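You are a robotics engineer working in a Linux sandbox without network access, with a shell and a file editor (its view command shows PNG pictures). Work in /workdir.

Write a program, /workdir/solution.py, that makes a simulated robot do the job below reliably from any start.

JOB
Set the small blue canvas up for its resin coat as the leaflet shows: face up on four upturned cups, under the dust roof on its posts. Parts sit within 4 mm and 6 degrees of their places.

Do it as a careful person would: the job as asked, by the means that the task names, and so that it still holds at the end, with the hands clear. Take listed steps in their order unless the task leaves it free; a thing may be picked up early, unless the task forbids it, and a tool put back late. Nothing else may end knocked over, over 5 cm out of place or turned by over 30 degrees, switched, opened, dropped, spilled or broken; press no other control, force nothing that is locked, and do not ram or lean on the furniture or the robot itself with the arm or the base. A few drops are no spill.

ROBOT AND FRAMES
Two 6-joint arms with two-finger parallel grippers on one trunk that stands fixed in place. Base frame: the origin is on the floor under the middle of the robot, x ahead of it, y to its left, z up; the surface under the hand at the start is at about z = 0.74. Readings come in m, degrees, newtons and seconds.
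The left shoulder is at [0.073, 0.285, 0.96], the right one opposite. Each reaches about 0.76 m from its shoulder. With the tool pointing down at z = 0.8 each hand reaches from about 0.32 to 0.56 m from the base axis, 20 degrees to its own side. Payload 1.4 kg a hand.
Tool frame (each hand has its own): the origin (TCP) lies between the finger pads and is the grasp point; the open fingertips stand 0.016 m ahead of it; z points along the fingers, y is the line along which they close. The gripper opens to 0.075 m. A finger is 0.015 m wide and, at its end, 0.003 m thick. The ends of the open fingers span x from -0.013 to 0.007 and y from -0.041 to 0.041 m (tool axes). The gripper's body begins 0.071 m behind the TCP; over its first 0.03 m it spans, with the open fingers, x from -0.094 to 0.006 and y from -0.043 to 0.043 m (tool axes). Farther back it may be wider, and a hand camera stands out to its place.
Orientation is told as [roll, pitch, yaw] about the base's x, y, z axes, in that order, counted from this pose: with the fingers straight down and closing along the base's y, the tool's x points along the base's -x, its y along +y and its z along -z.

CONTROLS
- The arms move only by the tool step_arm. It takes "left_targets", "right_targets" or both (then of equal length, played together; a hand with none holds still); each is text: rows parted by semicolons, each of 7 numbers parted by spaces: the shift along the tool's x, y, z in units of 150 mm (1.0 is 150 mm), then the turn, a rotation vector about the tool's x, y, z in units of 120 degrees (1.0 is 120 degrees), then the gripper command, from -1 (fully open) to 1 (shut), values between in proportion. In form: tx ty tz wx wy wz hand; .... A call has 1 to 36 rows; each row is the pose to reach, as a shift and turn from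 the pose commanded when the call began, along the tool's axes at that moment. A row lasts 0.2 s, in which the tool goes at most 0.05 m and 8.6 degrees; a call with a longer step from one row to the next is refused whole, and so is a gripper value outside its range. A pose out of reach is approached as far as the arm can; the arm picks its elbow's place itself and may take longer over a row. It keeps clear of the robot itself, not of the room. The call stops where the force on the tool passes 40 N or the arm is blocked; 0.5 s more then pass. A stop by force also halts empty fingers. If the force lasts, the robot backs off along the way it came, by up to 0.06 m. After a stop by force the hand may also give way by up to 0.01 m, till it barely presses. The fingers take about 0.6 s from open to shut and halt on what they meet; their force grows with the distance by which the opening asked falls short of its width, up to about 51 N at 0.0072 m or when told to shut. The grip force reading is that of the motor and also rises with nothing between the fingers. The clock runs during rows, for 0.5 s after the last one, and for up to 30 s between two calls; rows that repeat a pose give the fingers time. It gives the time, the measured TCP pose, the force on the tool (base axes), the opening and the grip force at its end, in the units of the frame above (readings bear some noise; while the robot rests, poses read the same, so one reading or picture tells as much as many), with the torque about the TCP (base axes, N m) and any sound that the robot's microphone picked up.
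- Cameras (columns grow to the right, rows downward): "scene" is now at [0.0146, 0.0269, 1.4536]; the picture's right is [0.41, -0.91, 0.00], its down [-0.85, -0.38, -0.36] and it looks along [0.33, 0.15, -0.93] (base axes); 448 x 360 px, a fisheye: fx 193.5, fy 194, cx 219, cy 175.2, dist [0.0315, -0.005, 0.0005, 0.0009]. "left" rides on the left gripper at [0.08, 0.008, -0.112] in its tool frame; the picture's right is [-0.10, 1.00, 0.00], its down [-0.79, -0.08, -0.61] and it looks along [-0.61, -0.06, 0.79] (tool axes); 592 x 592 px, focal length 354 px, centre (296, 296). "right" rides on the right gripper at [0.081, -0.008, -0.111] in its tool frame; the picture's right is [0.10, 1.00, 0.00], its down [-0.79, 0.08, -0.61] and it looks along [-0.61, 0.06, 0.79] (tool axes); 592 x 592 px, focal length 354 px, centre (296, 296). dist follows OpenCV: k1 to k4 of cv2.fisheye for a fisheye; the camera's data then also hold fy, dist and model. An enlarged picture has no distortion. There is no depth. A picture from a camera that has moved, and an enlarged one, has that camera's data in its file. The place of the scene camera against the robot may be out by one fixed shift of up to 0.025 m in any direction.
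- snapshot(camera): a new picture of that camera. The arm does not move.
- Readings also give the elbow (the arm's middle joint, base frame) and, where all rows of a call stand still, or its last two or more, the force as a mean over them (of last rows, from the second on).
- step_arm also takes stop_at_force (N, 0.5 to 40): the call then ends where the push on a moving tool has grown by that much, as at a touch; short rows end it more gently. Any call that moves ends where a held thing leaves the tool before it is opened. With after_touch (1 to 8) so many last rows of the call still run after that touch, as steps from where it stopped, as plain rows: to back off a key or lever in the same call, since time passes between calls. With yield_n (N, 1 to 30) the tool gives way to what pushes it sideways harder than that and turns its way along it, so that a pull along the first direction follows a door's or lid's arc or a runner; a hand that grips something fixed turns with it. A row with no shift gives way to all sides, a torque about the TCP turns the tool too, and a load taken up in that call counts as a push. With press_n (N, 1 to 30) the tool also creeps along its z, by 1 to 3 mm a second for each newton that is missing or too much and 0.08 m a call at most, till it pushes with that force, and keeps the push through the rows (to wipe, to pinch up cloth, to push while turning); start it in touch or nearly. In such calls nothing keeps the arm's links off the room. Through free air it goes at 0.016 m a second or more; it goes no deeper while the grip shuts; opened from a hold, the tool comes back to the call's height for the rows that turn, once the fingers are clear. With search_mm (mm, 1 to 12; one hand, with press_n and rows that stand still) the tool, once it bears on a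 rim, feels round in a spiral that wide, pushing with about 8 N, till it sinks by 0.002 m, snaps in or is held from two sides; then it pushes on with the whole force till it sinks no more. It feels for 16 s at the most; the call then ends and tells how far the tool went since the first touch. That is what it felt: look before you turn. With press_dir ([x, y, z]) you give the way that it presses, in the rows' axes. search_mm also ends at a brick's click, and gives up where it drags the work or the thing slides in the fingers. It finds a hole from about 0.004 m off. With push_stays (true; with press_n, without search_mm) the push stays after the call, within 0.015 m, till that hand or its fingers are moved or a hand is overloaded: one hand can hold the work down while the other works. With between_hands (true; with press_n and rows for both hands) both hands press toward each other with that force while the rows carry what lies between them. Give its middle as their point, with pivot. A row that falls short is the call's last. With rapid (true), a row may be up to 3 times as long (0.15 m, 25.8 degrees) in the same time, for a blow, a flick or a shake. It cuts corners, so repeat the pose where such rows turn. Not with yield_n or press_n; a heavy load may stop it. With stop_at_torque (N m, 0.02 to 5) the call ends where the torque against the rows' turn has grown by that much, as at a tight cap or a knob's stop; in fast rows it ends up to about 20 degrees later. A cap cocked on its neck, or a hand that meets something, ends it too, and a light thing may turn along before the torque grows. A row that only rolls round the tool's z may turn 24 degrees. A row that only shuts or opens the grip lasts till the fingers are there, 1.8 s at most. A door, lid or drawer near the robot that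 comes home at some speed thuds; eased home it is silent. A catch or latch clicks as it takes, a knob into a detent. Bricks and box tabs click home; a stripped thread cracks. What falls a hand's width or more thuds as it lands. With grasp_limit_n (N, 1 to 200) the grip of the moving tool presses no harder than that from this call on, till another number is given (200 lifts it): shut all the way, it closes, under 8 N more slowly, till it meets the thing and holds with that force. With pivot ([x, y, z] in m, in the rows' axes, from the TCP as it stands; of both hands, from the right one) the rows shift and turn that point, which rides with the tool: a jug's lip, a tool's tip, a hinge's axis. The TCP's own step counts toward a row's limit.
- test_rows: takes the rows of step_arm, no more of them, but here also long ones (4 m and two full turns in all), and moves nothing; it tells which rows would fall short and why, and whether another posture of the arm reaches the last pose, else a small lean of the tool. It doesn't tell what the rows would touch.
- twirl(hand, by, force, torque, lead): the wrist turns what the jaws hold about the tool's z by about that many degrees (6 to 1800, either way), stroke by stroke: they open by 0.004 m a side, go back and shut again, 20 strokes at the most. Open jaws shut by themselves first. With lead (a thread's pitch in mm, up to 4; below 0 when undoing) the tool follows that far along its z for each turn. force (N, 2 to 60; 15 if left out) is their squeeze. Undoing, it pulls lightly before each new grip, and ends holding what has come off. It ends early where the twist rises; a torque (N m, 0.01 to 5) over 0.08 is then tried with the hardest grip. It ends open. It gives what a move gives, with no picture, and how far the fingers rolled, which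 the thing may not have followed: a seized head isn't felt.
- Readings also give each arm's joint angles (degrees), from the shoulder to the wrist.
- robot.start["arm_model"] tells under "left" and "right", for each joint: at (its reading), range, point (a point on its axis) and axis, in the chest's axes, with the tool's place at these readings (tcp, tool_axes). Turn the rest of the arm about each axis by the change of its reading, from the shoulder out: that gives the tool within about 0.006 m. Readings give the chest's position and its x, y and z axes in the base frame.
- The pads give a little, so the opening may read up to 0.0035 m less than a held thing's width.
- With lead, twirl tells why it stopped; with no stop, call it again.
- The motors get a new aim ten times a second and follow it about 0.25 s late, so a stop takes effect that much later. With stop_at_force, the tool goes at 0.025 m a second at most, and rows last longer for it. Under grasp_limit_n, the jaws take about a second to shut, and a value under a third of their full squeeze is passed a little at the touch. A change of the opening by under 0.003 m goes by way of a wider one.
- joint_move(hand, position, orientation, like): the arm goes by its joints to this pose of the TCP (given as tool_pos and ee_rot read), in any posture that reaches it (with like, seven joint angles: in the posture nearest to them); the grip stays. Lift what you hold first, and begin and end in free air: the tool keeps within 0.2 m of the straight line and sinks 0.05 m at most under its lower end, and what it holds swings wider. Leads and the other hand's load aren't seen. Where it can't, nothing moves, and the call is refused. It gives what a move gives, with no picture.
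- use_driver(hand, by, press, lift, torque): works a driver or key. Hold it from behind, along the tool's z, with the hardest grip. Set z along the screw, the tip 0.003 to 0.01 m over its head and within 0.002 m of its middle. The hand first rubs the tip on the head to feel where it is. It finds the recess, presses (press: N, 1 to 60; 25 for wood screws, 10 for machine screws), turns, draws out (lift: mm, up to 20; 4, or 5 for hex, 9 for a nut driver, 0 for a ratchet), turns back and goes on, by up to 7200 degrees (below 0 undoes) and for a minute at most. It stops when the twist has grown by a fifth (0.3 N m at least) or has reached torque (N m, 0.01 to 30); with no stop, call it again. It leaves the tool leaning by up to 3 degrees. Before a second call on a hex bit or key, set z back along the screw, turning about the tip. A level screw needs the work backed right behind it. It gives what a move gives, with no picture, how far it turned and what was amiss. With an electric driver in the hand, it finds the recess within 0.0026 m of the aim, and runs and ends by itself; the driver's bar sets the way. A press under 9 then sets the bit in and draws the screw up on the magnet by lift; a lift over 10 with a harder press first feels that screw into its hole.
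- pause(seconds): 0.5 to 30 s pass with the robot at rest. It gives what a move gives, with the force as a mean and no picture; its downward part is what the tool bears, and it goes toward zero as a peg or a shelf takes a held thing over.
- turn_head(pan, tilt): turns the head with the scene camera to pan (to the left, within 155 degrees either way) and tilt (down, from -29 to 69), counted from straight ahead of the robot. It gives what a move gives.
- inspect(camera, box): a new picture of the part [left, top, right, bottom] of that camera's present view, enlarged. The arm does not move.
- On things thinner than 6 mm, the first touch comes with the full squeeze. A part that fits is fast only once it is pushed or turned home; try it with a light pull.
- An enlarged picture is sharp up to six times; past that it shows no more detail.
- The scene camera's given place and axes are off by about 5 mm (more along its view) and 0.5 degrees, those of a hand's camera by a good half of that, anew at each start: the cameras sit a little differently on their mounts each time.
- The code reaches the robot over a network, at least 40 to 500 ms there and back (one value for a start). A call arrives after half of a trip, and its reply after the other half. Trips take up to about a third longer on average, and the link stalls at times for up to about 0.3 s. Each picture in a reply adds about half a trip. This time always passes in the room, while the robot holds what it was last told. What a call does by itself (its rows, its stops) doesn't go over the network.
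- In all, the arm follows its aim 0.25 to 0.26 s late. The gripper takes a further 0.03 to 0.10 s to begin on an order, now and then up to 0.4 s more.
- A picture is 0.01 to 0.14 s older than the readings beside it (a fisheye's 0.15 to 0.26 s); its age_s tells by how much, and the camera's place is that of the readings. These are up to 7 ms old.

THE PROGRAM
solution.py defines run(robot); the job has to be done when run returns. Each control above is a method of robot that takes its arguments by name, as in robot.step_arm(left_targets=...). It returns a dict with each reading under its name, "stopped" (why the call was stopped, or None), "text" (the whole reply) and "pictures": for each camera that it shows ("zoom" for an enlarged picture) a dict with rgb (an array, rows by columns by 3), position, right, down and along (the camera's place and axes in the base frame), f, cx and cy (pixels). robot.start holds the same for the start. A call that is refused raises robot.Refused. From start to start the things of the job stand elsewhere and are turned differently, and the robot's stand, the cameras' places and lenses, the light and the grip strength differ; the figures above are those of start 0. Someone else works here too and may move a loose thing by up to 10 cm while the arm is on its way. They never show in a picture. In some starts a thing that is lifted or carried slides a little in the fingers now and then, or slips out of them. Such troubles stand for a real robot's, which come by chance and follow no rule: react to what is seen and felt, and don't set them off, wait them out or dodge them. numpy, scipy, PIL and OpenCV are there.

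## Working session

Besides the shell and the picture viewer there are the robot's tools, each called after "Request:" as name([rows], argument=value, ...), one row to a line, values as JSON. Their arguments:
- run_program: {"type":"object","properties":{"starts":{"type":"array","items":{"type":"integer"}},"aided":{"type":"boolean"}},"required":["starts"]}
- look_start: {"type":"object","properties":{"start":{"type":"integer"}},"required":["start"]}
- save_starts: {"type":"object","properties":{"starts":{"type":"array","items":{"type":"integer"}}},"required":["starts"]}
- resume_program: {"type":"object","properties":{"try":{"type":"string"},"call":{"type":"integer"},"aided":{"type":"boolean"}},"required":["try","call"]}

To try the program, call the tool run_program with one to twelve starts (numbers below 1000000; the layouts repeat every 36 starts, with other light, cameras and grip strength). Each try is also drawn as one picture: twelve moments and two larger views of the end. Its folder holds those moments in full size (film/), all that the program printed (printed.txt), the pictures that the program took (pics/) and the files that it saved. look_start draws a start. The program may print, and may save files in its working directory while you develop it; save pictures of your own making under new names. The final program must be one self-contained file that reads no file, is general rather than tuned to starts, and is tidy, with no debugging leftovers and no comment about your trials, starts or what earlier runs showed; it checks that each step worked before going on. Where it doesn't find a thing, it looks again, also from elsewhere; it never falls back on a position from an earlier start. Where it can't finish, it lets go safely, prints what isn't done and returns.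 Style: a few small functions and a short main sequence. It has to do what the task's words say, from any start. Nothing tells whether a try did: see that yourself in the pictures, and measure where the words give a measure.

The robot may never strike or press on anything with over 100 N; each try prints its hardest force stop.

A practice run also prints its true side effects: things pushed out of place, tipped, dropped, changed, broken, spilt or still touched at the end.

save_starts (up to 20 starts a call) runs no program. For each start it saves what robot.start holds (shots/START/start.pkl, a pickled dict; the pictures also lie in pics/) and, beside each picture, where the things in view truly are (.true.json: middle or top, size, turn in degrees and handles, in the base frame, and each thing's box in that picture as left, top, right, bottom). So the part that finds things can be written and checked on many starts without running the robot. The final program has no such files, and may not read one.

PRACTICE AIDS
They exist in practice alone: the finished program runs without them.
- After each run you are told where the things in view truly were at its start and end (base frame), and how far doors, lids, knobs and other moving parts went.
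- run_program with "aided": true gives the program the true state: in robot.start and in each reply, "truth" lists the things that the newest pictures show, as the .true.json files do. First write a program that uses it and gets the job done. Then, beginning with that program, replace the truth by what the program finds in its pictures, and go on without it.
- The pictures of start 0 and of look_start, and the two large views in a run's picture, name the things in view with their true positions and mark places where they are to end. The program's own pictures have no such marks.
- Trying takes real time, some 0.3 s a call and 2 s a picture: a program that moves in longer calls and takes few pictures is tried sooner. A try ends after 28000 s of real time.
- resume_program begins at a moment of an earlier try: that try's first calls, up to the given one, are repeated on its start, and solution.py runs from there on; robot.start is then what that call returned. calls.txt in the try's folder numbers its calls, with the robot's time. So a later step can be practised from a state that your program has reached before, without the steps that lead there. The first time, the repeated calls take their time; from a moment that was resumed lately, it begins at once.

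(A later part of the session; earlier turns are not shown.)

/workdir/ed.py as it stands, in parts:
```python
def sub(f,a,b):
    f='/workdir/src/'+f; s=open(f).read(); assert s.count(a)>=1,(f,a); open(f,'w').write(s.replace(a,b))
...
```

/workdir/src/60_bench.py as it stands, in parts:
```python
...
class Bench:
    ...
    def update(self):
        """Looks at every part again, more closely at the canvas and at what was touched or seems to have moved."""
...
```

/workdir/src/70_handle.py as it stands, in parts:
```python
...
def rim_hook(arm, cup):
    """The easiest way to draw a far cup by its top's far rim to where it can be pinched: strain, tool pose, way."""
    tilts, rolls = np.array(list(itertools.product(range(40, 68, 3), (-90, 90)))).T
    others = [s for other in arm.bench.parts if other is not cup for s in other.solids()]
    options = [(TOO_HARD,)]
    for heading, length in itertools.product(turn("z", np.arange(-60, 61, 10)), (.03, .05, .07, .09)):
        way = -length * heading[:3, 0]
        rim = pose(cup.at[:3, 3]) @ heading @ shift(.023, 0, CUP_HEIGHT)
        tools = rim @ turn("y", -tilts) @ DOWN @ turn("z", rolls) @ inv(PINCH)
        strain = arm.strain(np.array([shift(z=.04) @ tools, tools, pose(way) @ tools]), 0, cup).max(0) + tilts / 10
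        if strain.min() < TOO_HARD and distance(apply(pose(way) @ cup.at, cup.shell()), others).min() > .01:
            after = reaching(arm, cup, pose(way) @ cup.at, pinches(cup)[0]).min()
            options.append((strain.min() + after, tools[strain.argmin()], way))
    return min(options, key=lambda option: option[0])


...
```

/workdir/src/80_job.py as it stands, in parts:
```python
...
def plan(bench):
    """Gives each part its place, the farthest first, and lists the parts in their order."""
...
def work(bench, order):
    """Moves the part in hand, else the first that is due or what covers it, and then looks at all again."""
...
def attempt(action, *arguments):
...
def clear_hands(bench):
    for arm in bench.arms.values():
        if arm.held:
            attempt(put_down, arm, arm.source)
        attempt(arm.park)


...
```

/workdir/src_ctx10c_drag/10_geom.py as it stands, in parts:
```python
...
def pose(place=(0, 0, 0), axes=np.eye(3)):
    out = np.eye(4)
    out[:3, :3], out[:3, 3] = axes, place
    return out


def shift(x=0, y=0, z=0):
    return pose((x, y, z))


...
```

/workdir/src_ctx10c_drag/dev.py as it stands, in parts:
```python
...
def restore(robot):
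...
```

```bash
cd /workdir && cat src/50_arm.py src/40_kin.py
```

```text
# ---------------------------------------------------------------- moving an arm

# A fading shake of the joints' aims, about as wide as their friction, lets them settle.
SHAKE = np.array([.7, 1.8, -1.8, 1.3, .95, .95])
ROOM = [solid(1, 1.5, 0, TABLE, at=shift(1.1)), solid(.14, .41, 0, .84), rod(.06, 0, 1.6)]
# The space round the robot's body that its controller keeps the arms out of.
BODY = [solid(.168, .44, 0, .868)] + [rod(.06, 0, .973, (.06, .3 * side)) for side in SIDES.values()]


def camera_pose(picture):
    u, _, v = np.linalg.svd(np.array([picture["right"], picture["down"], picture["along"]]).T)
    return pose(picture["position"], u @ v)


class Arm:
    """One arm. Its poses are true ones, in the frame in which the head camera maps the table."""

    def __init__(self, bench, side):
        self.bench, self.side = bench, side
        self.error = np.zeros(9)  # the joints' offsets and the shoulder's shift
        self.local = pose()  # what the last look adds to these errors, near where it was taken
        self.aim = self.joints()  # the joint angles last ordered
        self.aim_sure = self.calibrated = False
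        self.opening = FULL_OPEN
        self.held = None  # the part in the fingers
        self.source = None  # the tool's pose where that was picked up
        self.taken = self.hold = None  # its pose in the tool's frame, as picked up and as last seen
        self.lens = bench.now["pictures"][side]
        mount = inv(self.reading()) @ camera_pose(self.lens)
        fingers = Fit(View(self.lens, mount), lambda _: finger_edges(self.width()), pose(), [.004] * 3 + [.05] * 3)
        self.mount = inv(fingers.at) @ mount if fingers.share > .5 else mount
        self.rest = np.array([75 * SIDES[side], -2, 100, 74, 0, 0])

    def reading(self):
        axes = Rotation.from_euler("xyz", self.bench.now[self.side + "_ee_rot"], degrees=True).as_matrix()
        return pose(self.bench.now[self.side + "_tool_pos"], axes) @ DOWN

    def width(self):
        return self.bench.now[self.side + "_grip_width"]

    def joints(self):
        return joint_angles(self.side, self.reading())

    def frames(self, q):
        base = self.local @ pose(self.error[6:])
        return [base @ at for at in links(self.side, q + self.error[:6])]

    def tool(self):
        return self.frames(self.joints())[-1]

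    def aimed(self):
        return self.frames(self.aim)[-1]

    def lead(self):
        """The move by which the aim is ahead of the tool, as under a load."""
        return self.aimed() @ inv(self.tool())

    def sag(self):
        """The shift from the aim down to a loaded tool."""
        return shift(z=-1.3 * max((self.aimed() - self.tool())[2, 3], 0) * bool(self.held))

    def solve(self, tool):
        return joint_angles(self.side, inv(self.local @ pose(self.error[6:])) @ tool) - self.error[:6]

    def learn(self, sightings):
        """Fits the arm's errors to pairs of joint readings and true tool poses."""
        def misfit(error):
            gaps = [to_vector(inv(true) @ pose(error[6:]) @ links(self.side, q + error[:6])[-1])
                    / ([.0017] * 3 + [.3] * 3) for q, true in sightings]
            return np.concatenate(gaps + [error / [.5, .7, .7, 3, 2.5, 5, .02, .02, .005]])
        self.error = least_squares(misfit, self.error, x_scale=[1] * 6 + [.005] * 3, loss="soft_l1", f_scale=2).x

    def slack(self, q):
        """Degrees left to the nearest joint limit, or their like left to the robot's body."""
        true = q + self.error[:6] - np.clip(self.error[:6], -3, 3)
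        joints = np.minimum(np.minimum(q, true) - LIMITS[0], LIMITS[1] - np.maximum(q, true)).min(-1)
        centres, radii = arm_balls(links(self.side, q), FULL_OPEN)
        return np.minimum(joints, 1000 * ((distance(centres, BODY) - radii).min(-1) - .004))

    def check_reach(self, q):
        if self.slack(q) < -3.5:
            raise Trouble(f"the {self.side} arm cannot reach there")

    def clearance(self, q, solids, opening, berth=0):
        """The arm's least distance from some solids, with a wider berth for all but the fingers."""
        centres, radii = arm_balls(self.frames(q), opening)
        return (distance(centres, solids) - radii - berth * (radii > .01)).min(-1)

    def obstacles(self, *but):
        other = self.bench.arms["left" if self.side == "right" else "right"]
        centres, radii = arm_balls(other.frames(other.joints()), FULL_OPEN)
        low, high = (centres - radii[:, None]).min(0), (centres + radii[:, None]).max(0)
        return (ROOM + [(pose((low + high) / 2), (high - low) / 2, 0)]
                + [s for part in self.bench.parts if part not in (self.held, *but) for s in part.solids()])

    def strain(self, tools, opening, part, margin=1):
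        """How awkward each tool pose is: near a joint's limit, near an obstacle, the wrist bent."""
        q = self.solve(tools)
        possible = np.all((q > LIMITS[0] - 5) & (q < LIMITS[1] + 5), -1)
        q, strain = q[possible], np.full(possible.shape, 1e3)
        tight = np.maximum(0, 1 - self.slack(q) / (14 * margin))
        room = self.clearance(q, self.obstacles(part), opening, .016 * (margin - .5))
        near = np.maximum(0, 1 - room / (.012 * margin))
        straight = np.maximum(0, 80 - q[:, 2]) / 20
        strain[possible] = 10 * tight ** 2 + 10 * near ** 2 + straight ** 2 + norm(q[:, 4:] / [70, 110], axis=1) ** 2
        return strain

    def play(self, path, openings=None, **options):
        """Sends a list of joint angles as rows of tool poses."""
        openings = np.broadcast_to(self.opening if openings is None else openings, len(path))
        for first in range(0, len(path), 36):
            back = inv(links(self.side, self.aim)[-1])
            chunk = slice(first, first + 36)
            rows = [np.r_[to_vector(back @ at) / ([.15] * 3 + [120] * 3), np.clip(1 - 2 * gap / FULL_OPEN, -1, 1)]
                    for at, gap in zip(links(self.side, np.array(path[chunk]))[-1], openings[chunk])]
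            text = "; ".join(" ".join(f"{value:.6f}" for value in row) for row in rows)
            reply = self.bench.call("step_arm", **{self.side + "_targets": text}, **options)
            self.aim, self.opening = path[chunk][-1], openings[chunk][-1]
            if self.held:
                self.held.at = self.tool() @ self.hold
            if reply["stopped"] or "out of reach" in reply["text"]:
                self.aim, self.aim_sure = self.joints(), False
                raise Trouble(f"the {self.side} arm stopped: {reply['stopped'] or 'out of reach'}")

    def jump(self, q):
        """Goes by the robot's own joint move, after which the aim is known exactly."""
        at = links(self.side, q)[-1]
        angles = Rotation.from_matrix((at @ DOWN)[:3, :3]).as_euler("xyz", degrees=True)
        reply = self.bench.call("joint_move", hand=self.side, position=at[:3, 3].tolist(),
                                orientation=angles.tolist())
        self.aim_sure = not reply["stopped"] and abs(self.joints() - q).max() < 5
        self.aim = q if self.aim_sure else self.joints()

    def glide(self, target, pace=.008, settle=14, opening=None):
        """Moves the tool straight to a pose, or through poses, by pace a row, and lets it settle."""
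        poses = target
        if np.ndim(target) == 2:
            start, elbow = self.aimed(), min(self.aim[2], self.solve(target)[2])
            pace = min(pace, np.interp(elbow, [30, 50, 70], [.001, .0025, .008]))  # a stretched arm swings easily
            move = to_vector(inv(start) @ target)
            poses = line(start, target, int(max(norm(move[:3]) / pace, norm(move[3:]) / 3)) + 1)
        path = self.solve(poses)
        self.check_reach(path[-1])
        fade = np.r_[np.full(len(path), .8), np.linspace(1, 0, settle)] * bool(settle)
        path = np.vstack([path] + [path[-1]] * settle)
        if opening is not None:
            opening = np.pad(np.broadcast_to(opening, len(poses)), (0, settle), "edge")
        self.play(path + np.outer(fade * (-1) ** np.arange(len(path)), SHAKE), opening)
        if settle and norm((self.aimed() - self.tool())[:3, 3]) > (.05 if self.held else .03):
            raise Trouble(f"the {self.side} hand has met something")

    def step(self, way, pace=.003, settle=16):
        self.glide(shift(*way) @ self.aimed(), pace, settle)

    def route(self, goal):
        """A bowed way in joint space that keeps the arm and its load clear of everything."""
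        self.check_reach(goal)
        t = np.linspace(0, 1, 25)[:, None]
        straight, bows = self.aim + (goal - self.aim) * t, np.sin(np.pi * t * [1, 2, 3])
        solids, rng = self.obstacles(), np.random.default_rng(0)
        least_slack = np.minimum(1, (self.slack(straight[[0, -1]]) + 20 * np.c_[t, 1 - t]).min(1))
        if self.held:
            load, sag = apply(self.hold, self.held.shell()), self.sag()

        def costs(paths):
            frames = self.frames(paths)
            centres, radii = arm_balls(frames, self.width())
            room = (distance(centres, solids) - radii).min(-1)
            tipping = 0
            if self.held:
                room = np.minimum(room, distance(apply(sag @ frames[-1], load), solids).min(-1))
                tipping = (1 - (frames[-1] @ self.hold)[..., 2, 2]).mean(-1)
            way = np.pad(np.cumsum(norm(np.diff(frames[-1][..., :3, 3], axis=-2), axis=-1), -1), ((0, 0), (1, 0)))
            wanted = np.minimum(.03, np.minimum(room[:, :1] + .4 * way, room[:, -1:] + .4 * (way[:, -1:] - way)))
            short = np.maximum(wanted - room, 0)
            over = np.maximum(least_slack - self.slack(paths), 0)
            return (way[:, -1] + norm(np.diff(paths, axis=-2), axis=-1).sum(-1) / 400 + 3 * tipping
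                    + 30 * short.max(-1) + 60 * short.mean(-1) + .4 * over.max(-1)), short.max(-1)

        best, spread = np.zeros((3, 6)), np.outer([1, .5, .35], [6, 16, 16, 16, 6, 6])
        for attempt in range(30):
            tries = np.concatenate([[best], best + rng.standard_normal((50, 3, 6)) * spread * rng.random((50, 1, 1))])
            cost, short = costs(straight + bows @ tries)
            best, spread = tries[cost.argmin()], spread * .93
            if attempt >= 5 and short[cost.argmin()] < .004:
                break
        if short[cost.argmin()] > .022:
            raise Trouble(f"the {self.side} arm finds no clear way")
        return straight + bows @ best

    def travel(self, goal, opening=None):
        """Goes through free air to a tool pose or to joint angles, starting and ending gently."""
        self.local = pose()
        if not self.aim_sure:
            self.jump(self.joints())
        path = self.route(self.solve(inv(self.sag()) @ goal) if goal.ndim == 2 else goal)
        tools = links(self.side, path)[-1]
        moves = np.array([to_vector(step) for step in inv(tools[:-1]) @ tools[1:]])
        effort = np.r_[0, np.cumsum(np.max([norm(moves[:, :3], axis=1) / .04, norm(moves[:, 3:], axis=1) / 7.5,
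                                            abs(np.diff(path, axis=0)).max(1) / 10], 0) + 1e-6)]
        count = int(effort[-1]) + 4
        speed = np.minimum(np.minimum(np.arange(count), np.arange(count)[::-1]) + 1, 4)
        marks = np.cumsum(speed) / speed.sum() * effort[-1]
        self.play(np.array([np.interp(marks, effort, joint) for joint in path.T]).T, opening)

    def park(self):
        if abs(self.aim - self.rest).max() > 3:
            self.travel(self.rest)

    def grip(self, opening, force=200, rows=4):
        self.play([self.aim] * rows, opening, grasp_limit_n=force)

    def look(self, points=None):
        """A picture from the hand, enlarged round these points if any are given, with the hand itself masked."""
        tool, bench = self.tool(), self.bench
        if points is None:
            picture = bench.call("snapshot", camera=self.side)["pictures"][self.side]
        else:
            picture = bench.enlarge(self.side, View(self.lens, tool @ self.mount).pixels(points))
        view = View(picture, tool @ self.mount)
        for block, side in itertools.product(HAND_MASK, (1, -1)):
            view.cover(apply(tool, (np.array(block) / 1000 + [0, self.width() / 2, 0]) * [1, side, 1]))
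        return view

    def register(self, part, metres=.004, degrees=.5, needed=True, points=None):
        """Looks at a mapped part and sets the hand's pose, which may be out by that much, right by it."""
        view = self.look(points)
        spread = about(inv(part.at) @ pose(view.at[:3, 3]), [metres, metres, .6 * metres] + [degrees] * 3)
        fit = part.fit(view, part.at, spread, self.bench.parts)
        if fit.share > .5:
            self.local, spread = part.at @ inv(fit.at) @ self.local, fit.spread
        elif needed:
            raise Trouble(f"the {part.name} is not where it was")
        view.at = self.tool() @ self.mount
        return view, spread

    def lookouts(self, point):
        """Joint angles at which the hand's camera faces a point from well above the parts."""
        around, tilt, roll = np.random.default_rng(0).uniform([-120, -20, -25], [120, 30, 25], (600, 3)).T
        choices = self.solve(pose(point) @ turn("z", around) @ turn("y", -tilt) @ turn("x", roll)
                             @ DOWN @ pose(-apply(self.mount, [0, -.07, .29])))
        return choices[(self.slack(choices) > 15) & (self.clearance(choices, self.obstacles(), FULL_OPEN) > .07)]

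    def calibrate(self):
        """Looks at the tray from several sides to learn how the true pose differs from the readings."""
        tray, sightings, self.error = self.bench.the("tray"), [], np.zeros(9)
        choices = self.lookouts(tray.at[:3, 3])
        if len(choices) < 4:  # the tray is out of this arm's reach
            return
        novelty = -abs(choices[:, 4:]).sum(1)
        for _ in range(4):
            q = choices[novelty.argmax()]
            novelty = np.minimum(novelty if sightings else np.inf, norm((choices - q) * [1, 1, 1, 1, 1, .5], axis=1))
            self.travel(q)
            self.register(tray, *((.008, 2) if sightings else (.016, 4)))
            sightings.append((self.joints(), self.tool()))
            self.learn(sightings)
        self.park()
        if apart(self.bench.refit(tray).at, tray.at) > .002:
            raise Trouble("the tray has been moved")
        self.calibrated = True

# ---------------------------------------------------------------- the arms' geometry

SIDES = {"left": 1, "right": -1}
DOWN = turn("y", 180)
LIMITS = np.array([[-140, -84, 24, -84, -80, -114], [140, 114, 171, 84, 80, 114]])
FULL_OPEN = .075
PINCH = shift(-.003, 0, .008)  # the middle of the pads' ends, in the tool's frame
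# Balls (x, y, z, radius in mm) that stand for one shut finger, a wedge, and for the rest of the hand.
FINGER_BALLS = np.array([[x, thick - r, z, r] for z, back, thick, r, count in
                         [(10, -10, 4, 7, 2), (-3, -22, 6, 7, 2), (-18, -36, 10, 8, 3), (-35, -55, 17, 9, 3),
                          (-55, -97, 24, 8, 6), (-66, -97, 24, 7, 5)]
                         for x in np.linspace(9 - r, back + r, count)]) / 1000
HAND_BALLS = np.array([[x, y, -85, 16] for x in (-10, -44, -80) for y in (-30, 0, 30)]
                      + [[-44, 0, z, 33] for z in (-115, -145, -170)]
                      + [[-85, 0, -112, 18], [87, 0, -121, 24], [52, 0, -120, 12], [20, 0, -120, 12]]) / 1000
# Convex pieces (mm) that cover half of the shut hand in its own camera's picture.
HAND_MASK = [[(9, -1, 15), (9, 4, 15), (-5, -1, 18), (-19, -1, 3), (-29, -1, -14), (9, 9, -13), (9, -1, -13)],
             [(9, 9, -12), (9, -1, -12), (-29, -1, -12), (-55, -1, -60), (9, -1, -70), (9, 26, -50), (9, 32, -70)],
             [(8, -45, -64.5), (8, 32, -64.5), (-20, 45, -100), (-20, 30, -140), (-20, -45, -140)]]


def links(side, q):
    """Poses of the shoulder, elbow, two wrist links and tool for (many sets of) joint angles."""
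    q = np.moveaxis(q, -1, 0)
    shoulder = shift(.06, .3 * SIDES[side], .96) @ turn("z", q[0]) @ shift(.02) @ turn("y", q[1])
    elbow = shoulder @ shift(z=.264) @ turn("y", q[2] - 90)
    upper_wrist = elbow @ shift(.245, 0, .06) @ turn("y", q[3] - 90)
    wrist = upper_wrist @ shift(z=-.074) @ turn("x", q[4])
    return shoulder, elbow, upper_wrist, wrist, wrist @ turn("z", q[5]) @ shift(-.044, 0, -.1663) @ DOWN


def joint_angles(side, tool):
    """Joint angles for (many) tool poses; beyond reach the elbow's falls under its limit."""
    x, y, z = np.moveaxis((tool @ [.044, 0, .1663, -1])[..., :3] * -1 - [.06, .3 * SIDES[side], .96], -1, 0)
    swing = np.arctan2(y, x)
    m = turn("z", -np.degrees(swing)) @ tool @ DOWN
    pitch = np.arctan2(m[..., 0, 2], m[..., 2, 2])
    out, up = np.hypot(x, y) - .02 + .074 * np.sin(pitch), z + .074 * np.cos(pitch)
    span, a, b = np.hypot(out, up), .264, np.hypot(.245, .06)
    lift = np.arctan2(out, up) - np.arccos(np.clip((a * a + span ** 2 - b * b) / (2 * a * span), -1, 1))
    bend = (np.arccos(np.clip((span ** 2 - a * a - b * b) / (2 * a * b), -1, 1)) + np.arctan2(.06, .245)
            - 5 * np.maximum(span - a - b, 0))
    return np.degrees(np.stack([swing, lift, bend, pitch + np.pi - lift - bend,
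                                -np.arcsin(np.clip(m[..., 1, 2], -1, 1)),
                                np.arctan2(m[..., 1, 0], m[..., 1, 1])], -1))


def arm_balls(frames, opening):
    """Centres and radii of the balls that stand for an arm."""
    shoulder, elbow, upper_wrist, _, tool = frames
    finger = FINGER_BALLS + [0, opening / 2, 0, 0]
    sets = [(tool, np.vstack([finger, finger * [1, -1, 1, 1], HAND_BALLS])),
            (upper_wrist, np.array([[0, 0, 0, .042], [.065, 0, -.074, .036], [.05, 0, -.03, .03]])),
            (elbow, np.array([[0, 0, 0, .05]] + [[x, 0, .06, .035] for x in (.06, .11, .16, .2)])),
            (shoulder, np.array([[0, 0, z, .036] for z in (.1, .15, .2)]))]
    return (np.concatenate([apply(at, balls[:, :3]) for at, balls in sets], -2),
            np.concatenate([balls[:, 3] for _, balls in sets]))


def line(start, end, count):
    """That many poses on the straight way from start to end, the end included."""
    move = to_vector(inv(start) @ end)
    return np.array([start @ from_vector(move * (i + 1) / count) for i in range(count)])
```

```bash
cd /workdir && cat src/60_bench.py; cat /tmp/far6.py; cat /tmp/one.py; cat mkresume.py; cat sl.sh
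```

```text
# ---------------------------------------------------------------- the table as the head camera sees it

NEARBY, ON_TABLE, ROUGHLY = np.outer([1, 3, 8], [.002, .002, 0, 0, 0, 1])
ASKEW, LEANING = [.006, .006, .003, 6, 6, 4], [.001, .001, 0, 2.5, 2.5, 0]
GRID = np.stack(np.meshgrid(np.arange(.17, .8, .008), np.arange(-.8, .56, .008), TABLE), -1)[:, :, 0]
STANDING = {"canvas": shift(z=BLOCK_TOP), "post": shift(z=FLOOR)}
TOPS = {"tray": FLOOR, "canvas": CANVAS_THICK, "roof": SKIRT + .002}
COVERS = {"cup": ["roof", "canvas"], "canvas": ["roof"], "post": ["roof"]}
FALLEN = {"cup": [shift(-.02, 0, .0255) @ turn("y", 98), shift(z=CUP_HEIGHT) @ DOWN, shift(z=.01) @ turn("y", 22)],
          "post": [shift(-.06, 0, .008) @ turn("y", 90), shift(-.055, 0, .006) @ turn("y", 66)]}
# Round a fallen part's supposed axis: angles off it with the number of guesses at each, and their spread.
CONES = {"cup": ([(0, 1), (45, 5), (90, 8), (135, 5), (180, 1)], 15), "post": ([(0, 1), (12, 6), (25, 10)], 6)}


class Bench:
    """The robot, its latest readings and a map of the parts."""

    def __init__(self, robot):
        self.robot, self.now, self.parts = robot, robot.start, []
        self.knocks = 0  # stops by force so far
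        self.arms = {side: Arm(self, side) for side in SIDES}
        self.fisheye = self.head = None  # the head camera's lens and pose

    def call(self, control, **arguments):
        try:
            reply = getattr(self.robot, control)(**arguments)
        except self.robot.Refused as refusal:
            raise Trouble(f"{control} was refused: {refusal}") from None
        if "left_tool_pos" in reply:
            self.now = reply
        self.knocks += "force" in (reply["stopped"] or "")
        return reply

    def all(self, name):
        return [part for part in self.parts if part.name == name]

    def the(self, name):
        return self.all(name)[0]

    def carrier(self, part):
        return next((arm for arm in self.arms.values() if arm.held is part), None)

    def base(self, part):
        """The tray or the holder, if the part has been stood in it, else the part itself."""
        if part.name in ("cup", "canvas", "post", "roof") and lean(part.at) < 20 and not self.carrier(part):
            for base in self.all("tray") + self.all("holder") * (part.name == "post"):
                if distance([*part.at[:2, 3], TABLE + FLOOR], base.solids()) < 0:
                    return base
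        return part

    def slots(self):
        return [self.the("holder").at @ shift(*slot, FLOOR) for slot in SLOTS]

    def face(self, pan, tilt):
        self.call("turn_head", pan=pan, tilt=tilt)
        self.call("pause", seconds=1)
        self.fisheye = self.call("snapshot", camera="scene")["pictures"]["scene"]
        self.head = camera_pose(self.fisheye)

    def enlarge(self, camera, pixels):
        size = np.array(self.robot.start["pictures"][camera]["rgb"].shape[1::-1])
        low, high = np.clip(pixels.min(0), 0, size), np.clip(pixels.max(0), 0, size)
        half = np.minimum(np.maximum((high - low) * .55 + 4, size[1] / 11), size / 2)
        middle = np.clip((low + high) / 2, half, size - half)
        box = np.r_[middle - half, middle + half].astype(int).tolist()
        return self.call("inspect", camera=camera, box=box)["pictures"]["zoom"]

    def picture(self, points):
        lens, local = self.fisheye, apply(inv(self.head), points)
        radius = norm(local[:, :2], axis=1, keepdims=True)
        angle = np.arctan2(radius, local[:, 2:])
        bent = angle * (1 + sum(k * angle ** (2 * i + 2) for i, k in enumerate(lens["dist"])))
        return self.enlarge("scene", [lens["cx"], lens["cy"]] + local[:, :2] / radius * bent * [lens["f"], lens["fy"]])

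    def view(self, picture):
        view = View(picture, self.head)
        for arm in self.arms.values():
            centres, radii = arm_balls(arm.frames(arm.joints()), arm.width())
            rim = ring(1, 0, ANY, gap=.3)[:, :3] @ self.head[:3, :3].T
            for centre, radius in zip(centres, radii):
                view.cover(centre + rim * (1.15 * radius + .003))
        return view

    def look(self, points):
        """An enlarged picture of these points from the head, with the arms masked."""
        return self.view(self.picture(points))

    def overview(self):
        """The whole table with the arms out of the way, joined from enlarged pictures."""
        for arm in self.arms.values():
            arm.park()
        whole = {"rgb": np.zeros((560, 1240, 3), np.uint8), "f": 540, "cx": 620, "cy": 280}
        for y in (-.62, .38, .05, -.28):
            tile = self.picture([(x, y + d, TABLE) for x in (.2, .8) for d in (-.2, .2)])
            scale = whole["f"] / tile["f"]
            place = [whole[c] - .5 - scale * (tile[c] - .5) for c in ("cx", "cy")]
            cv2.warpAffine(np.ascontiguousarray(tile["rgb"], np.uint8), np.c_[np.eye(2) * scale, place], (1240, 560),
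                           whole["rgb"], borderMode=cv2.BORDER_TRANSPARENT)
        return self.view(whole)

    def fit(self, view, part, guess, spread=ON_TABLE):
        """Fits a part near a guess; the spread is along the table's axes, about its foot or, lying, its middle."""
        middle = pose(part.corners(pose()).mean(0) * (lean(guess) > 20), guess[:3, :3].T)
        return part.fit(view, guess, about(middle, spread), self.parts)

    def fit_views(self, views, part, at, spread):
        """Fits a part in one view after the other."""
        fit, tray = None, self.the("tray")
        for view in views:
            fit = part.fit(view, at, np.c_[spread, about(inv(at) @ tray.at, 1) @ view.doubt], self.parts, fit)
            at, spread = fit.at, fit.spread
        return fit

    def refit(self, part, guess=None, spread=ON_TABLE):
        """Fits a part near where it is expected, in an enlarged picture."""
        guess = part.at if guess is None else guess
        room = np.vstack([part.corners(shift(*corner * spread[0]) @ guess) for corner in CORNERS])
        return self.fit(self.look(room), part, guess, spread)

    def seek(self, view, part, stance=pose(), turns=None, places=GRID):
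        """The likeliest poses of a part anywhere on the table, the best first."""
        turns = turn("z", np.arange(0, part.period or 1, 6.) if turns is None else turns)
        guesses = candidates(view, part.edges_at(stance), part.warmth, places, turns @ stance, 10)
        return sorted((self.fit(view, part, at) for at in guesses), key=lambda fit: -fit.count * fit.share)

    def add(self, name, at):
        part = Part(name, at)
        fit = self.refit(part)
        part.at, part.lost = fit.at, fit.share < .45
        self.parts.append(part)
        return part

    def survey(self, pan, tilt):
        """Maps all parts, after setting the head camera's pose right by the tray, which lies level."""
        self.face(pan, tilt)
        self.parts = []
        view, tray = self.overview(), Part("tray")
        seen = self.refit(tray, self.seek(view, tray)[0].at, [.015, .015, .015, .5, .5, 2]).at
        level = shift(*seen[:2, 3], TABLE) @ turn("z", yaw(seen))
        self.head = view.at = level @ inv(seen) @ self.head
        self.add("tray", level)
        canvas = self.add("canvas", self.seek(view, Part("canvas"), STANDING["canvas"])[0].at)
        canvas.painting = face_of(self.look(canvas.corners()), canvas.at, 70)
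        self.add("roof", self.seek(view, Part("roof"))[0].at)
        holder = Part("holder", self.seek(view, Part("full holder"))[0].at)
        self.parts += [holder, Part("block", canvas.at @ inv(STANDING["canvas"]))]
        self.parts += [Part("post", slot) for slot in sorted(self.slots(), key=lambda slot: apart(slot, pose()))]
        self.settle_on(holder, [self.refit(holder)], .5)
        for fit in self.seek(view, Part("cup"))[:4]:
            self.add("cup", fit.at)
        leaflets = self.seek(view, Part("leaflet"), turns=np.arange(-114, -62, 4))
        self.parts.append(Part("leaflet", leaflets[0].at))
        for part in self.parts:
            part.last_view = view

    def ground(self, points, part):
        """Those points set down on the table or on the other flat parts that lie on it."""
        points = points * [1, 1, 0] + [0, 0, TABLE]
        for base, top in [(self.the(name), top) for name, top in TOPS.items() if name != part.name]:
            over = distance(points * [1, 1, 0] + [0, 0, base.at[2, 3] + top / 2], base.solids()) < 0
            points[..., 2] = np.where(over, base.at[2, 3] + top, points[..., 2])
        return points

    def resting(self, part, at):
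        """That pose set level: as high as the part's place if it is near that, else no lower than it first stood."""
        height = part.home[2, 3]
        if part.place is not None:
            place = self.the("tray").at @ part.place
            height = place[2, 3] if apart(at, place) < .06 else max(height, self.ground(at[:3, 3], part)[2])
        return shift(*at[:2, 3], height) @ turn("z", yaw(at))

    def guesses(self, view, part):
        """Where in a view, apart from others of its kind, a part may stand or have fallen, each with its spread."""
        for other in self.all(part.name):
            if other is not part and not other.lost:
                view.cover(np.vstack([other.corners(shift(*corner * .003) @ other.at) for corner in CORNERS]))
        places = self.ground(GRID, part) if part.name in FALLEN else GRID
        upright = self.seek(view, part, STANDING.get(part.name, pose()), places=places)[:2]
        found = [(self.resting(part, fit.at), ON_TABLE) for fit in upright]
        view.cover(self.the("leaflet").corners()[:8])
        for stance in FALLEN.get(part.name, []):
            found += [(fit.at, ASKEW) for fit in self.seek(view, part, stance, np.arange(0, 360, 8), places)[:2]]
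        return found

    def settle_on(self, part, fits, enough):
        """Takes the best of some fits as a part's pose, if it is good enough; what stands in it goes along."""
        best = max(fits, key=Fit.merit, default=None)
        part.touched = part.lost = best is None or best.share < enough
        if not part.lost:
            turned = yaw(inv(part.at) @ best.at)
            at = best.at @ turn("z", wrap(turned, part.period or 360) - turned)
            for rider in [other for other in self.parts if other is not part and self.base(other) is part]:
                rider.at = at @ inv(part.at) @ rider.at
                rider.touched |= part.name == "holder"
            part.at = at
        return not part.lost

    def relocate(self, view, part):
        """Looks for a part round where it was and, unless it is plainly there, all over the table."""
        if part.name == "post" and self.base(part).name == "holder":  # it can lean in its loose hole
            slot = min(self.slots(), key=lambda slot: apart(slot, part.at))
            if self.settle_on(part, [self.refit(part, slot, LEANING)], .6):
                return
        if lean(part.at) < 10:
            part.at = self.resting(part, part.at)
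        near = max((self.refit(part, spread=spread) for spread in (ON_TABLE, ROUGHLY)), key=Fit.merit)
        self.settle_on(part, [near], .5)
        if not self.seated(part, .02 if part.period else .005) and near.share < .8:
            far = [self.refit(part, *guess) for guess in self.guesses(view.changed_since(part.last_view), part)]
            self.settle_on(part, [near] + [fit for fit in far if fit.share > near.share + .2], .6)

    def update(self):
        """Looks at every part again, more closely at the canvas and at what was touched or seems to have moved."""
        view, canvas, block = self.overview(), self.the("canvas"), self.the("block")
        on_block = apart(canvas.at, block.at) < .01
        for part in self.parts:
            if part.name not in ("block", "leaflet") and not self.carrier(part):
                fit = self.fit(view, part, part.at, NEARBY)
                still = fit.hidden or (fit.share > .5 and apart(fit.at, part.at) < .002 and part.name != "canvas")
                if part.touched or part.lost or not (still or (self.seated(part, .01) and self.cover(part))):
                    self.relocate(view, part)
                part.last_view = part.last_view if part.lost else view
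        if on_block and apart(canvas.at, block.at) > .025:  # moved that far, it has taken its block along
            canvas.home, block.at = canvas.at, canvas.at @ inv(STANDING["canvas"])

    def scout(self, part):
        """Looks for a part that the head does not see, with the hands' cameras from above."""
        for arm, swing in itertools.product(self.arms.values(), (-30, 30)):
            arm.travel(np.r_[swing, arm.rest[1:]], FULL_OPEN)
            view = arm.look()
            arm.park()
            if self.settle_on(part, [self.fit(view, part, *guess) for guess in self.guesses(view, part)], .8):
                return
        raise Trouble(f"the {part.name} is not to be found")

    def lookouts(self, part):
        middle = part.corners().mean(0)
        return [(arm, q) for arm in self.arms.values() if arm.calibrated for q in arm.lookouts(middle)]

    def second_sight(self, part):
        """A hand's view of a part, as free and as far round its axis from the head's as can be, and its spread."""
        def worth(option):
            arm, q = option
            eye = (inv(part.at) @ arm.frames(q)[-1] @ arm.mount)[:3, 3]
            return len(part.unhidden(part.at, self.parts)(eye)) ** 2 * abs(np.cross(eye, head)[2])
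        head = (inv(part.at) @ self.head)[:3, 3]
        arm, q = max(self.lookouts(part), key=worth)
        arm.travel(q, FULL_OPEN)
        seen = arm.register(self.the("tray"), .003, .4, needed=False)
        arm.park()
        return seen

    def examine(self, part):
        """Fits a part that may lie propped at any angle, in the views of a hand and of the head."""
        middle, (cones, degrees) = pose(part.corners(pose()).mean(0)), CONES[part.name]
        head = self.look(np.vstack([part.corners(shift(*corner * .01) @ part.at) for corner in CORNERS]))
        hand, head.doubt = self.second_sight(part)
        turns = [turn("z", 360 * i / count) @ turn("y", off) for off, count in cones for i in range(count)]
        fits = [self.fit_views([hand, head], part, at, about(middle, [.006] * 3 + [degrees, degrees, 0]))
                for at in part.at @ middle @ turns @ inv(middle)]
        if not self.settle_on(part, [max(fits, key=lambda fit: fit.merit() - fit.stray / 300)], .55):
            raise Trouble(f"the {part.name} is not where it seemed to be")

    def goal(self, part):
        return self.the("tray").at @ part.stop

    def cover(self, part):
        """The topmost part in the tray that lies over this one's place."""
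        covers = [self.the(name) for name in COVERS.get(part.name, []) if not self.carrier(self.the(name))]
        return next((cover for cover in covers if apart(cover.at, self.the("tray").at) < .12), None)

    def seated(self, part, tolerance):
        """Whether a part lies level at its place, to so many metres and as many degrees as millimetres."""
        if part.place is None or part.lost or self.carrier(part):
            return False
        off = inv(self.the("tray").at @ part.place) @ part.at
        return lean(off) < 5 and max(norm(off[:3, 3]), abs(wrap(yaw(off), part.period or 1)) / 1000) < tolerance
import sys; sys.path.insert(0,'/workdir')
from jit import *
B=bank()
def rep(tag,b,dx=0):
    p=plan(b)[0]; a=b.arms['right']; c=b.the('canvas'); p.at=shift(dx)@p.at; a.local=pose()
    d=norm(p.at[:2,3]-a.error[6:8]-[.06,-.3]); t=time.time()
    s,g=top_pinch(a,p); s2,*h=rim_hook(a,p)
    print(tag,'reach',round(d,3),'gap',round(gap(p,c)*1000),'pinch',round(s,1),round(180-lean(g)),a.solve(p.at@g)[2].round(),'drag',round(s2,1),*([(h[1][:2]*1000).round(),round(180-lean(h[0])),a.solve(h[0]).round(),'after',round(top_pinch(a,p,pose(h[1])@p.at,b.goal(p))[0],1)] if h else []),round(time.time()-t,1))
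for n in (6,8,11,14,29):
    for dx in (-.02,0,.02,.04)[n!=29:]: rep(f'L{n}',copy.deepcopy(B[n][-1]),dx)
TRIES = 3
def run(robot):
    b, _ = restore(robot); order = plan(b)
    work(b, order[:1]); clear_hands(b)
"""mkresume.py RUN CALL [snippet]: solution.py that resumes after CALL with the state just before call CALL+1."""
import sys,pickle,base64,subprocess
run,call=sys.argv[1],int(sys.argv[2])
with open(f'runs/{run}/states.pkl','rb') as f:
    while True:
        try: n,st=pickle.load(f)
        except EOFError: break
        if n==call+1: break
body=open(sys.argv[3]).read() if len(sys.argv)>3 else 'def run(robot):\n    work(*restore(robot))\n'
open('/tmp/res.py','w').write(f"STATE={base64.b64encode(pickle.dumps(st))!r}\nCALL0={call}\n"+body)
subprocess.run(['./build.sh','src/dev.py','/tmp/res.py'])
#!/bin/bash
# sl.sh RUN A B [grep-pattern]
awk -F'[][ ]' -v a=$2 -v b=$3 '$2>=a && $2<=b' /workdir/runs/$1/log.txt | grep -v "refit tray\|learn" | grep "${4:-.}" | sed 's/  */ /g; s/\[ /[/g; s/ \]/]/g; s/\([0-9][0-9][0-9]\)\.[0-9]*/\1/g; s/ [0-9]*s\]/]/; s/relocate\/refit/rr/' | cut -c1-${W:-150}
```

```bash
cd /workdir && python3 /tmp/far6.py; cat src/30_shapes.py | sed -n 1,140p
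```

```text
L6 reach 0.616 gap 33 pinch 20.8 31 36.0 drag 25.1 [-28. -10.] 40 [  1.  60.  71.   7.  12. 105.] after 18.9 0.9
L6 reach 0.636 gap 53 pinch 15.9 35 37.0 drag 21.5 [-30.  -5.] 40 [ 3. 65. 60. 11.  4. 96.] after 21.3 1.3
L6 reach 0.656 gap 73 pinch 24.6 41 39.0 drag 13.2 [-30.  -5.] 46 [ 3. 68. 59.  4.  5. 96.] after 14.1 1.5
L8 reach 0.654 gap 74 pinch 13.5 47 51.0 drag 10.5 [-30.  -5.] 49 [ -8.  72.  53.   6.  14. -72.] after 6.6 1.2
L8 reach 0.674 gap 94 pinch 21.5 47 33.0 drag 12.6 [-30.  -5.] 55 [ -8.  76.  50.  -0.  15. -73.] after 11.1 1.0
L8 reach 0.694 gap 114 pinch 59.4 55 31.0 drag 21.1 [-49.  -9.] 55 [  0.  76.  51.  -2.   8. 102.] after 11.1 0.9
L11 reach 0.628 gap 26 pinch 26.2 35 41.0 drag 60 0.3
L11 reach 0.648 gap 46 pinch 26.4 37 31.0 drag 24.1 [-30.   5.] 46 [  2.  66.  64.   5.  -7. -96.] after 24.8 0.8
L11 reach 0.668 gap 66 pinch 48.1 45 34.0 drag 23.6 [-28. -10.] 46 [  5.  71.  53.  12.  12. 103.] after 22.7 1.1
L14 reach 0.613 gap 21 pinch 23.1 33 49.0 drag 60 0.3
L14 reach 0.633 gap 41 pinch 15.3 35 38.0 drag 30.9 [-26.  15.] 49 [  5.  73.  50.  14. -25.  60.] after 19.4 1.0
L14 reach 0.653 gap 60 pinch 33.0 41 42.0 drag 19.3 [-47. -17.] 40 [ -3.  70.  50.  23.  15. 103.] after 14.0 1.2
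L29 reach 0.678 gap 119 pinch 61.3 47 30.0 drag 10.2 [-69. -12.] 49 [-3. 73. 52. 12. 11. 96.] after 6.8 1.7
L29 reach 0.698 gap 139 pinch 55.2 55 30.0 drag 13.8 [-89. -16.] 49 [-3. 81. 35. 21. 11. 95.] after 7.2 1.4
L29 reach 0.717 gap 159 pinch 83.4 60 33.0 drag 18.2 [-69. -12.] 61 [-4. 83. 42.  0. 13. 93.] after 16.4 1.1
L29 reach 0.737 gap 179 pinch 198.9 65 28.0 drag 26.2 [-89. -16.] 67 [-4. 92. 28. -1. 13. 92.] after 15.2 0.7

# ---------------------------------------------------------------- the parts' shapes
# A part's frame lies in the middle of its foot, z upward.

WARMER, COLDER, BRIGHTER, DARKER, REDDER, ANY = np.array(
    [[0, .25, 0], [0, -.2, 0], [.2, 0, 0], [-.1, 0, 0], [0, 0, -.3], [0, 0, 0]])


def ring(radius, z, change, half=(0, 0), centre=(0, 0), gap=.004):
    """Edge points of a level circle or, with half sides, of a rounded rectangle."""
    count = int(np.clip(1.6 * radius / gap, 0 if any(half) else 6, 12))
    rows = []
    for k, (sx, sy) in enumerate([(1, 1), (-1, 1), (-1, -1), (1, -1)]):
        corner, following = np.multiply(half, (sx, sy)), np.multiply(half, (-sy, sx))
        steps = int(norm(following - corner) / gap + .1)
        rows += [[*corner, k + (i + .5) / count] for i in range(count)]
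        rows += [[*(corner + (following - corner) * (i + .5) / steps), k + 1] for i in range(steps)]
    x, y, quarter = np.array(rows).T
    c, s, o = np.cos(quarter * np.pi / 2), np.sin(quarter * np.pi / 2), np.zeros(len(x))
    return np.c_[centre[0] + x + radius * c, centre[1] + y + radius * s, o + z,
                 -s, c, o, c, s, o, np.tile(change, (len(x), 1))]


def outline(eye, profile, change, sides=0, ends=(True, True), **where):
    """Silhouette, seen from eye, of the convex solid through rings that are given as (radius, z)."""
    widest = max(profile)[0]
    base = ring(widest, 0, change, **where)
    rings = [base[:, :3] + base[:, 6:9] * (radius - widest) + [0, 0, z] for radius, z in profile]
    facing = [np.sum(np.cross(base[:, 3:6], upper - lower) * (eye - lower), 1) > 0
              for lower, upper in zip(rings, rings[1:])]
    facing = [eye[2] < profile[0][1]] + facing + [eye[2] > profile[-1][1]]
    parts = [np.c_[points, base[:, 3:]][below != above] for points, below, above in zip(rings, facing, facing[1:])]
    parts = parts[not ends[0]:len(parts) - (not ends[1])]
    if sides:
        low, high = max(zip(profile, profile[1:]), key=lambda pair: pair[1][1] - pair[0][1])
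        middle = np.r_[where.get("centre", (0, 0)), low[1]]
        slope, away = (high[0] - low[0]) / (high[1] - low[1]), eye - middle
        cosine = (low[0] + slope * away[2]) / (norm(away[:2]) + 1e-9)
        for sign in (1, -1) if abs(cosine) < 1 else ():
            angle = np.arctan2(away[1], away[0]) + sign * np.arccos(cosine)
            out = np.array([np.cos(angle), np.sin(angle), 0])
            up = out * slope + [0, 0, 1]
            parts.append([np.r_[middle + out * low[0] + up * (high[1] - low[1]) * (i + .5) / sides,
                                up, out, change] for i in range(sides)])
    return np.vstack(parts)


CORNERS = np.array([(1, 1), (-1, 1), (-1, -1), (1, -1)])
PADS, SOCKETS = CORNERS * .05, CORNERS * (.105, .085)
SLOTS = [(0, y) for y in (-.066, -.022, .022, .066)]
TABLE, FLOOR, SOCKET_DEPTH, SOCKET_TOP, BLOCK_TOP = .74, .004, .022, .026, .035
CUP_HEIGHT, CANVAS_HALF, CANVAS_THICK, POST_LENGTH, SKIRT = .045, .075, .018, .12, .02
LEAFLET_FACE = shift(y=-.094) @ turn("x", 62)
FINGER = np.array([[7.3, 1.9, 13.2], [7.1, 6.6, -12.6], [6.9, 23, -51.2],
                   [-5.1, .3, 16.5], [-18.4, .3, 1.8], [-28.2, .3, -14]]) / 1000


def tray_edges(eye):
    return np.vstack([outline(eye, [(.0117, FLOOR), (.0117, .014)], WARMER, half=(.113, .093))]
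                     + [ring(.00635, SOCKET_TOP, BRIGHTER, centre=c) for c in SOCKETS]
                     + [ring(.01155, SOCKET_TOP, DARKER, centre=c) for c in SOCKETS]
                     + [ring(.0202, .008, DARKER, centre=c) for c in PADS])


def cup_edges(eye):
    return outline(eye, [(.0255, 0), (.0189, CUP_HEIGHT)], WARMER, sides=6, gap=.003)


def canvas_edges(eye):
    return np.vstack([outline(eye, [(.002, .0005), (.002, .0175)], change, half=(.073, .073), gap=gap)
                      for change, gap in [(WARMER, .004), (ANY, .006)]])


def post_edges(eye):
    profile = [(.004, 0), (.006, .0025), (.006, .1175), (.004, POST_LENGTH)]
    edges = np.vstack([outline(eye, profile, change, sides=24, gap=.0012) for change in (COLDER, ANY)])
    if norm(eye - [0, 0, POST_LENGTH]) < .13:  # in the fingers little of its top end shows, and that in shadow
        top = edges[:, 2] > .117
        edges[top, 9:] = 2 * BRIGHTER
        edges = np.repeat(edges, 1 + 2 * top, 0)
    return edges


def lying_post_edges(eye):
    """On wood only the shadows along its sides set it off."""
    return outline(eye, [(.005, .001), (.005, POST_LENGTH - .001)], .8 * DARKER + .4 * COLDER, sides=24, gap=.0012)


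def holder_edges(eye):
    return np.vstack([ring(.001, .026, DARKER, half=(.021, .085))]
                     + [ring(.0068, .026, BRIGHTER, centre=c) for c in SLOTS])


def full_holder_edges(eye):
    return np.vstack([ring(.001, .026, ANY, half=(.021, .085))] + [
        outline(eye, [(.006, .026), (.006, .122)], ANY, sides=16, ends=(False, True), centre=c) for c in SLOTS])


def roof_edges(eye):
    knob = [outline(eye, [(.0142, .04), (.0142, .051)], REDDER, sides=3, ends=(False, True), gap=.001),
            outline(eye, [(.0135, .022), (.0135, .03)], REDDER, ends=(True, False), gap=.001)]
    return np.vstack(knob + [outline(eye, [(.0063, 0), (.0063, .0215)], change, half=(.113, .093), gap=gap)
                             for change, gap in [(WARMER, .012), (ANY, .005)]])


def leaflet_edges(_):
    edges = ring(.001, 0, DARKER * 1.5, half=(.209, .147), centre=(0, .148), gap=.008)
    axes = LEAFLET_FACE[:3, :3].T
    return np.c_[apply(LEAFLET_FACE, edges[:, :3]), edges[:, 3:6] @ axes, edges[:, 6:9] @ axes, edges[:, 9:]]


def finger_edges(width):
    rows = []
    for side in (1, -1):
        p = (FINGER + [0, width / 2, 0]) * [1, side, 1]
        rows += [np.r_[p[0] - [0, side * .001, 0], 0, 1, 0, 1, 0, 1, .3, 0, 0]] * 3
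        rows += [np.r_[p[i] + (p[i + 1] - p[i]) * t, p[i + 1] - p[i], 0, side * out, 0, .3, 0, 0]
                 for i, out in [(0, 1), (1, 1), (3, -1), (4, -1)] for t in np.linspace(.08, .92, 12)]
    return np.array(rows)


def face_of(view, at, half):
    """The pattern in the plane of the canvas's face, by millimetres, up to half of them each way."""
    x, y = np.mgrid[-half:half + 1, -half:half + 1] / 1000
    pixels = view.pixels(apply(at, np.stack([x, y, 0 * x + CANVAS_THICK], -1)))
    tone = sample(view.tone, pixels)
    return (tone - cv2.blur(tone, (15, 15))) * sample(view.free, pixels)[..., None]


def by_painting(view, painting, at, reach=30):
    """The canvas's pose, shifted to where its painting shows, and how well that matches, up to 1."""
    seen = face_of(view, at, len(painting) // 2 + reach)
    match = np.max([cv2.matchTemplate(seen, np.rot90(painting, k), cv2.TM_CCOEFF_NORMED) for k in range(4)], 0)
    return at @ shift(*(np.array(np.unravel_index(match.argmax(), match.shape)) - reach) / 1000), match.max()


def solid(half_x, half_y, low, high, rounding=0, at=np.eye(4)):
    """An upright box with rounded corners: its middle's pose, half sizes and corner radius."""
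    return at @ shift(z=(low + high) / 2), np.array([half_x, half_y, (high - low) / 2]), rounding
```

```bash
cd /workdir && python3 - <<'P'
import sys; sys.path.insert(0,'/workdir')
from ed import *
sub(H,"""        strain = arm.strain(np.array([shift(z=.04) @ tools, tools, pose(way) @ tools]), 0, cup).max(0) + tilts / 10
""","""        moves = np.array([shift(z=.04), pose(.012 * heading[:3, 0]), pose(way)])
        strain = arm.strain(moves[:, None] @ tools, 0, cup).max(0) + tilts / 10
""")
P
./build.sh src/dev.py; python3 /tmp/far6.py
cat > /tmp/one.py <<'E'
TRIES = 3
def run(robot):
    b, _ = restore(robot); order = plan(b)
    attempt(draw_near, b, order[0]); order[0].touched = True; b.update()
    work(b, order[:1]); clear_hands(b)
E
python3 mkresume.py 059_start29 42 /tmp/one.py
```

```text
L6 reach 0.616 gap 33 pinch 20.8 31 36.0 drag 25.1 [-28. -10.] 40 [  1.  60.  71.   7.  12. 105.] after 18.9 0.8
L6 reach 0.636 gap 53 pinch 15.9 35 37.0 drag 22.1 [-28. -10.] 43 [  1.  63.  66.   6.  13. 105.] after 21.6 1.2
L6 reach 0.656 gap 73 pinch 24.6 41 39.0 drag 14.0 [-30.  -5.] 46 [ 3. 68. 59.  4.  5. 96.] after 14.1 1.3
L8 reach 0.654 gap 74 pinch 13.5 47 51.0 drag 11.3 [-30.  -5.] 49 [ -8.  72.  53.   6.  14. -72.] after 6.6 1.0
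L8 reach 0.674 gap 94 pinch 21.5 47 33.0 drag 19.1 [-28. -10.] 61 [-10.  80.  46.  -4.  26. -68.] after 11.2 1.0
L8 reach 0.694 gap 114 pinch 59.4 55 31.0 drag 24.4 [-47. -17.] 52 [ -2.  77.  46.   7.  17. 110.] after 12.1 0.9
L11 reach 0.628 gap 26 pinch 26.2 35 41.0 drag 60 0.3
L11 reach 0.648 gap 46 pinch 26.4 37 31.0 drag 24.6 [-30.   5.] 46 [  2.  66.  64.   5.  -7. -96.] after 24.8 0.7
L11 reach 0.668 gap 66 pinch 48.1 45 34.0 drag 24.8 [-28. -10.] 46 [  5.  71.  53.  12.  12. 103.] after 22.7 0.9
L14 reach 0.613 gap 21 pinch 23.1 33 49.0 drag 60 0.3
L14 reach 0.633 gap 41 pinch 15.3 35 38.0 drag 27.0 [-28. -10.] 40 [ -3.  64.  62.  16.  15. 103.] after 21.4 0.9
L14 reach 0.653 gap 60 pinch 33.0 41 42.0 drag 19.3 [-47. -17.] 40 [ -3.  70.  50.  23.  15. 103.] after 14.0 1.0
L29 reach 0.678 gap 119 pinch 61.3 47 30.0 drag 11.3 [-69. -12.] 49 [-3. 73. 52. 12. 11. 96.] after 6.8 1.7
L29 reach 0.698 gap 139 pinch 55.2 55 30.0 drag 17.1 [-49.  -9.] 58 [-4. 76. 53. -1. 12. 94.] after 15.8 1.4
L29 reach 0.717 gap 159 pinch 83.4 60 33.0 drag 20.6 [-69. -12.] 64 [-4. 82. 46. -6. 13. 93.] after 16.4 1.1
L29 reach 0.737 gap 179 pinch 198.9 65 28.0 drag 60 0.2
```

Request:
resume_program(try="059_start29", call=42, aided=true)

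```text
start 29: the program ran to its end; ended at 258 s after 78 calls; force stops 0; side effects: none; picture: runs/066_start29/film.png
truly, at the start (base frame, m): drip tray middle [0.413, -0.055, 0.753], turned 99.0 degrees; riser cup middle [0.279, -0.259, 0.762], turned 0.0 degrees; riser cup middle [0.354, -0.328, 0.762], turned 155.0 degrees; riser cup middle [0.33, -0.428, 0.762], turned -71.0 degrees; riser cup middle [0.731, -0.35, 0.762], turned 180.0 degrees; small blue canvas middle [0.495, -0.302, 0.784], turned -94.0 degrees; roof post middle [0.403, -0.426, 0.804], turned -91.0 degrees; roof post middle [0.447, -0.426, 0.804], turned -91.0 degrees; roof post middle [0.491, -0.427, 0.804], turned -91.0 degrees; roof post middle [0.535, -0.427, 0.804], turned -91.0 degrees; dust roof middle [0.45, 0.227, 0.766], turned -90.0 degrees; yellow t-shirt middle [0.443, -0.681, 0.766], its own corners (two of the hem, then the upper outer ends) [[0.461, -0.689, 0.741], [0.427, -0.631, 0.741], [0.405, -0.594, 0.745], [0.509, -0.754, 0.741]], the middle of its top edge [0.442, -0.566, 0.741], 24% lying open; post holder middle [0.469, -0.427, 0.753], turned -91.0 degrees; canvas block middle [0.495, -0.302, 0.757], turned -94.0 degrees; coating leaflet middle [0.685, 0.057, 0.873], turned -86.0 degrees
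truly, at the end (base frame, m): drip tray middle [0.403, -0.043, 0.753], turned 100.0 degrees; riser cup middle [0.33, -0.428, 0.762], turned -71.0 degrees; small blue canvas middle [0.495, -0.302, 0.784], turned -94.0 degrees; roof post middle [0.403, -0.426, 0.804], turned -91.0 degrees; roof post middle [0.447, -0.426, 0.804], turned -91.0 degrees; roof post middle [0.491, -0.427, 0.804], turned -91.0 degrees; roof post middle [0.535, -0.427, 0.804], turned -91.0 degrees; dust roof middle [0.45, 0.227, 0.766], turned -90.0 degrees; brown carton right bottom flap middle [0.326, 0.73, 0.744], turned to -0.0 degrees (shut 90.0, open 0.0); brown carton back bottom flap middle [0.322, 0.765, 0.751], turned to 0.0 degrees (shut 90.0, open 0.0); yellow t-shirt middle [0.443, -0.681, 0.766], its own corners (two of the hem, then the upper outer ends) [[0.461, -0.689, 0.741], [0.427, -0.631, 0.741], [0.405, -0.594, 0.745], [0.509, -0.754, 0.741]], the middle of its top edge [0.442, -0.566, 0.741], 24% lying open; brown carton right wall middle [0.411, 0.73, 0.744], turned to 2.0 degrees (shut 90.0, open 0.0); red tape gun middle [0.445, 0.489, 0.769], turned 10.0 degrees; brown carton back wall middle [0.411, 0.765, 0.751], turned to 178.0 degrees (shut 90.0, open 0.0)
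truly, parts that move: brown carton right bottom flap turns from 90 (shut) to 0 (open) degrees: -0 at the start, -0 to -0 on the way, -0 at the end; brown carton back bottom flap turns from 90 (shut) to 0 (open) degrees: 0 at the start, 0 to 0 on the way, 0 at the end; brown carton right wall turns from 90 (shut) to 0 (open) degrees: 2 at the start, 2 to 2 on the way, 2 at the end; brown carton back wall turns from 90 (shut) to 0 (open) degrees: 178 at the start, 178 to 178 on the way, 178 at the end
Trouble: the cup is not where it was
Trouble: the tray is not where it was
Trouble: the cup has slid in the fingers
```

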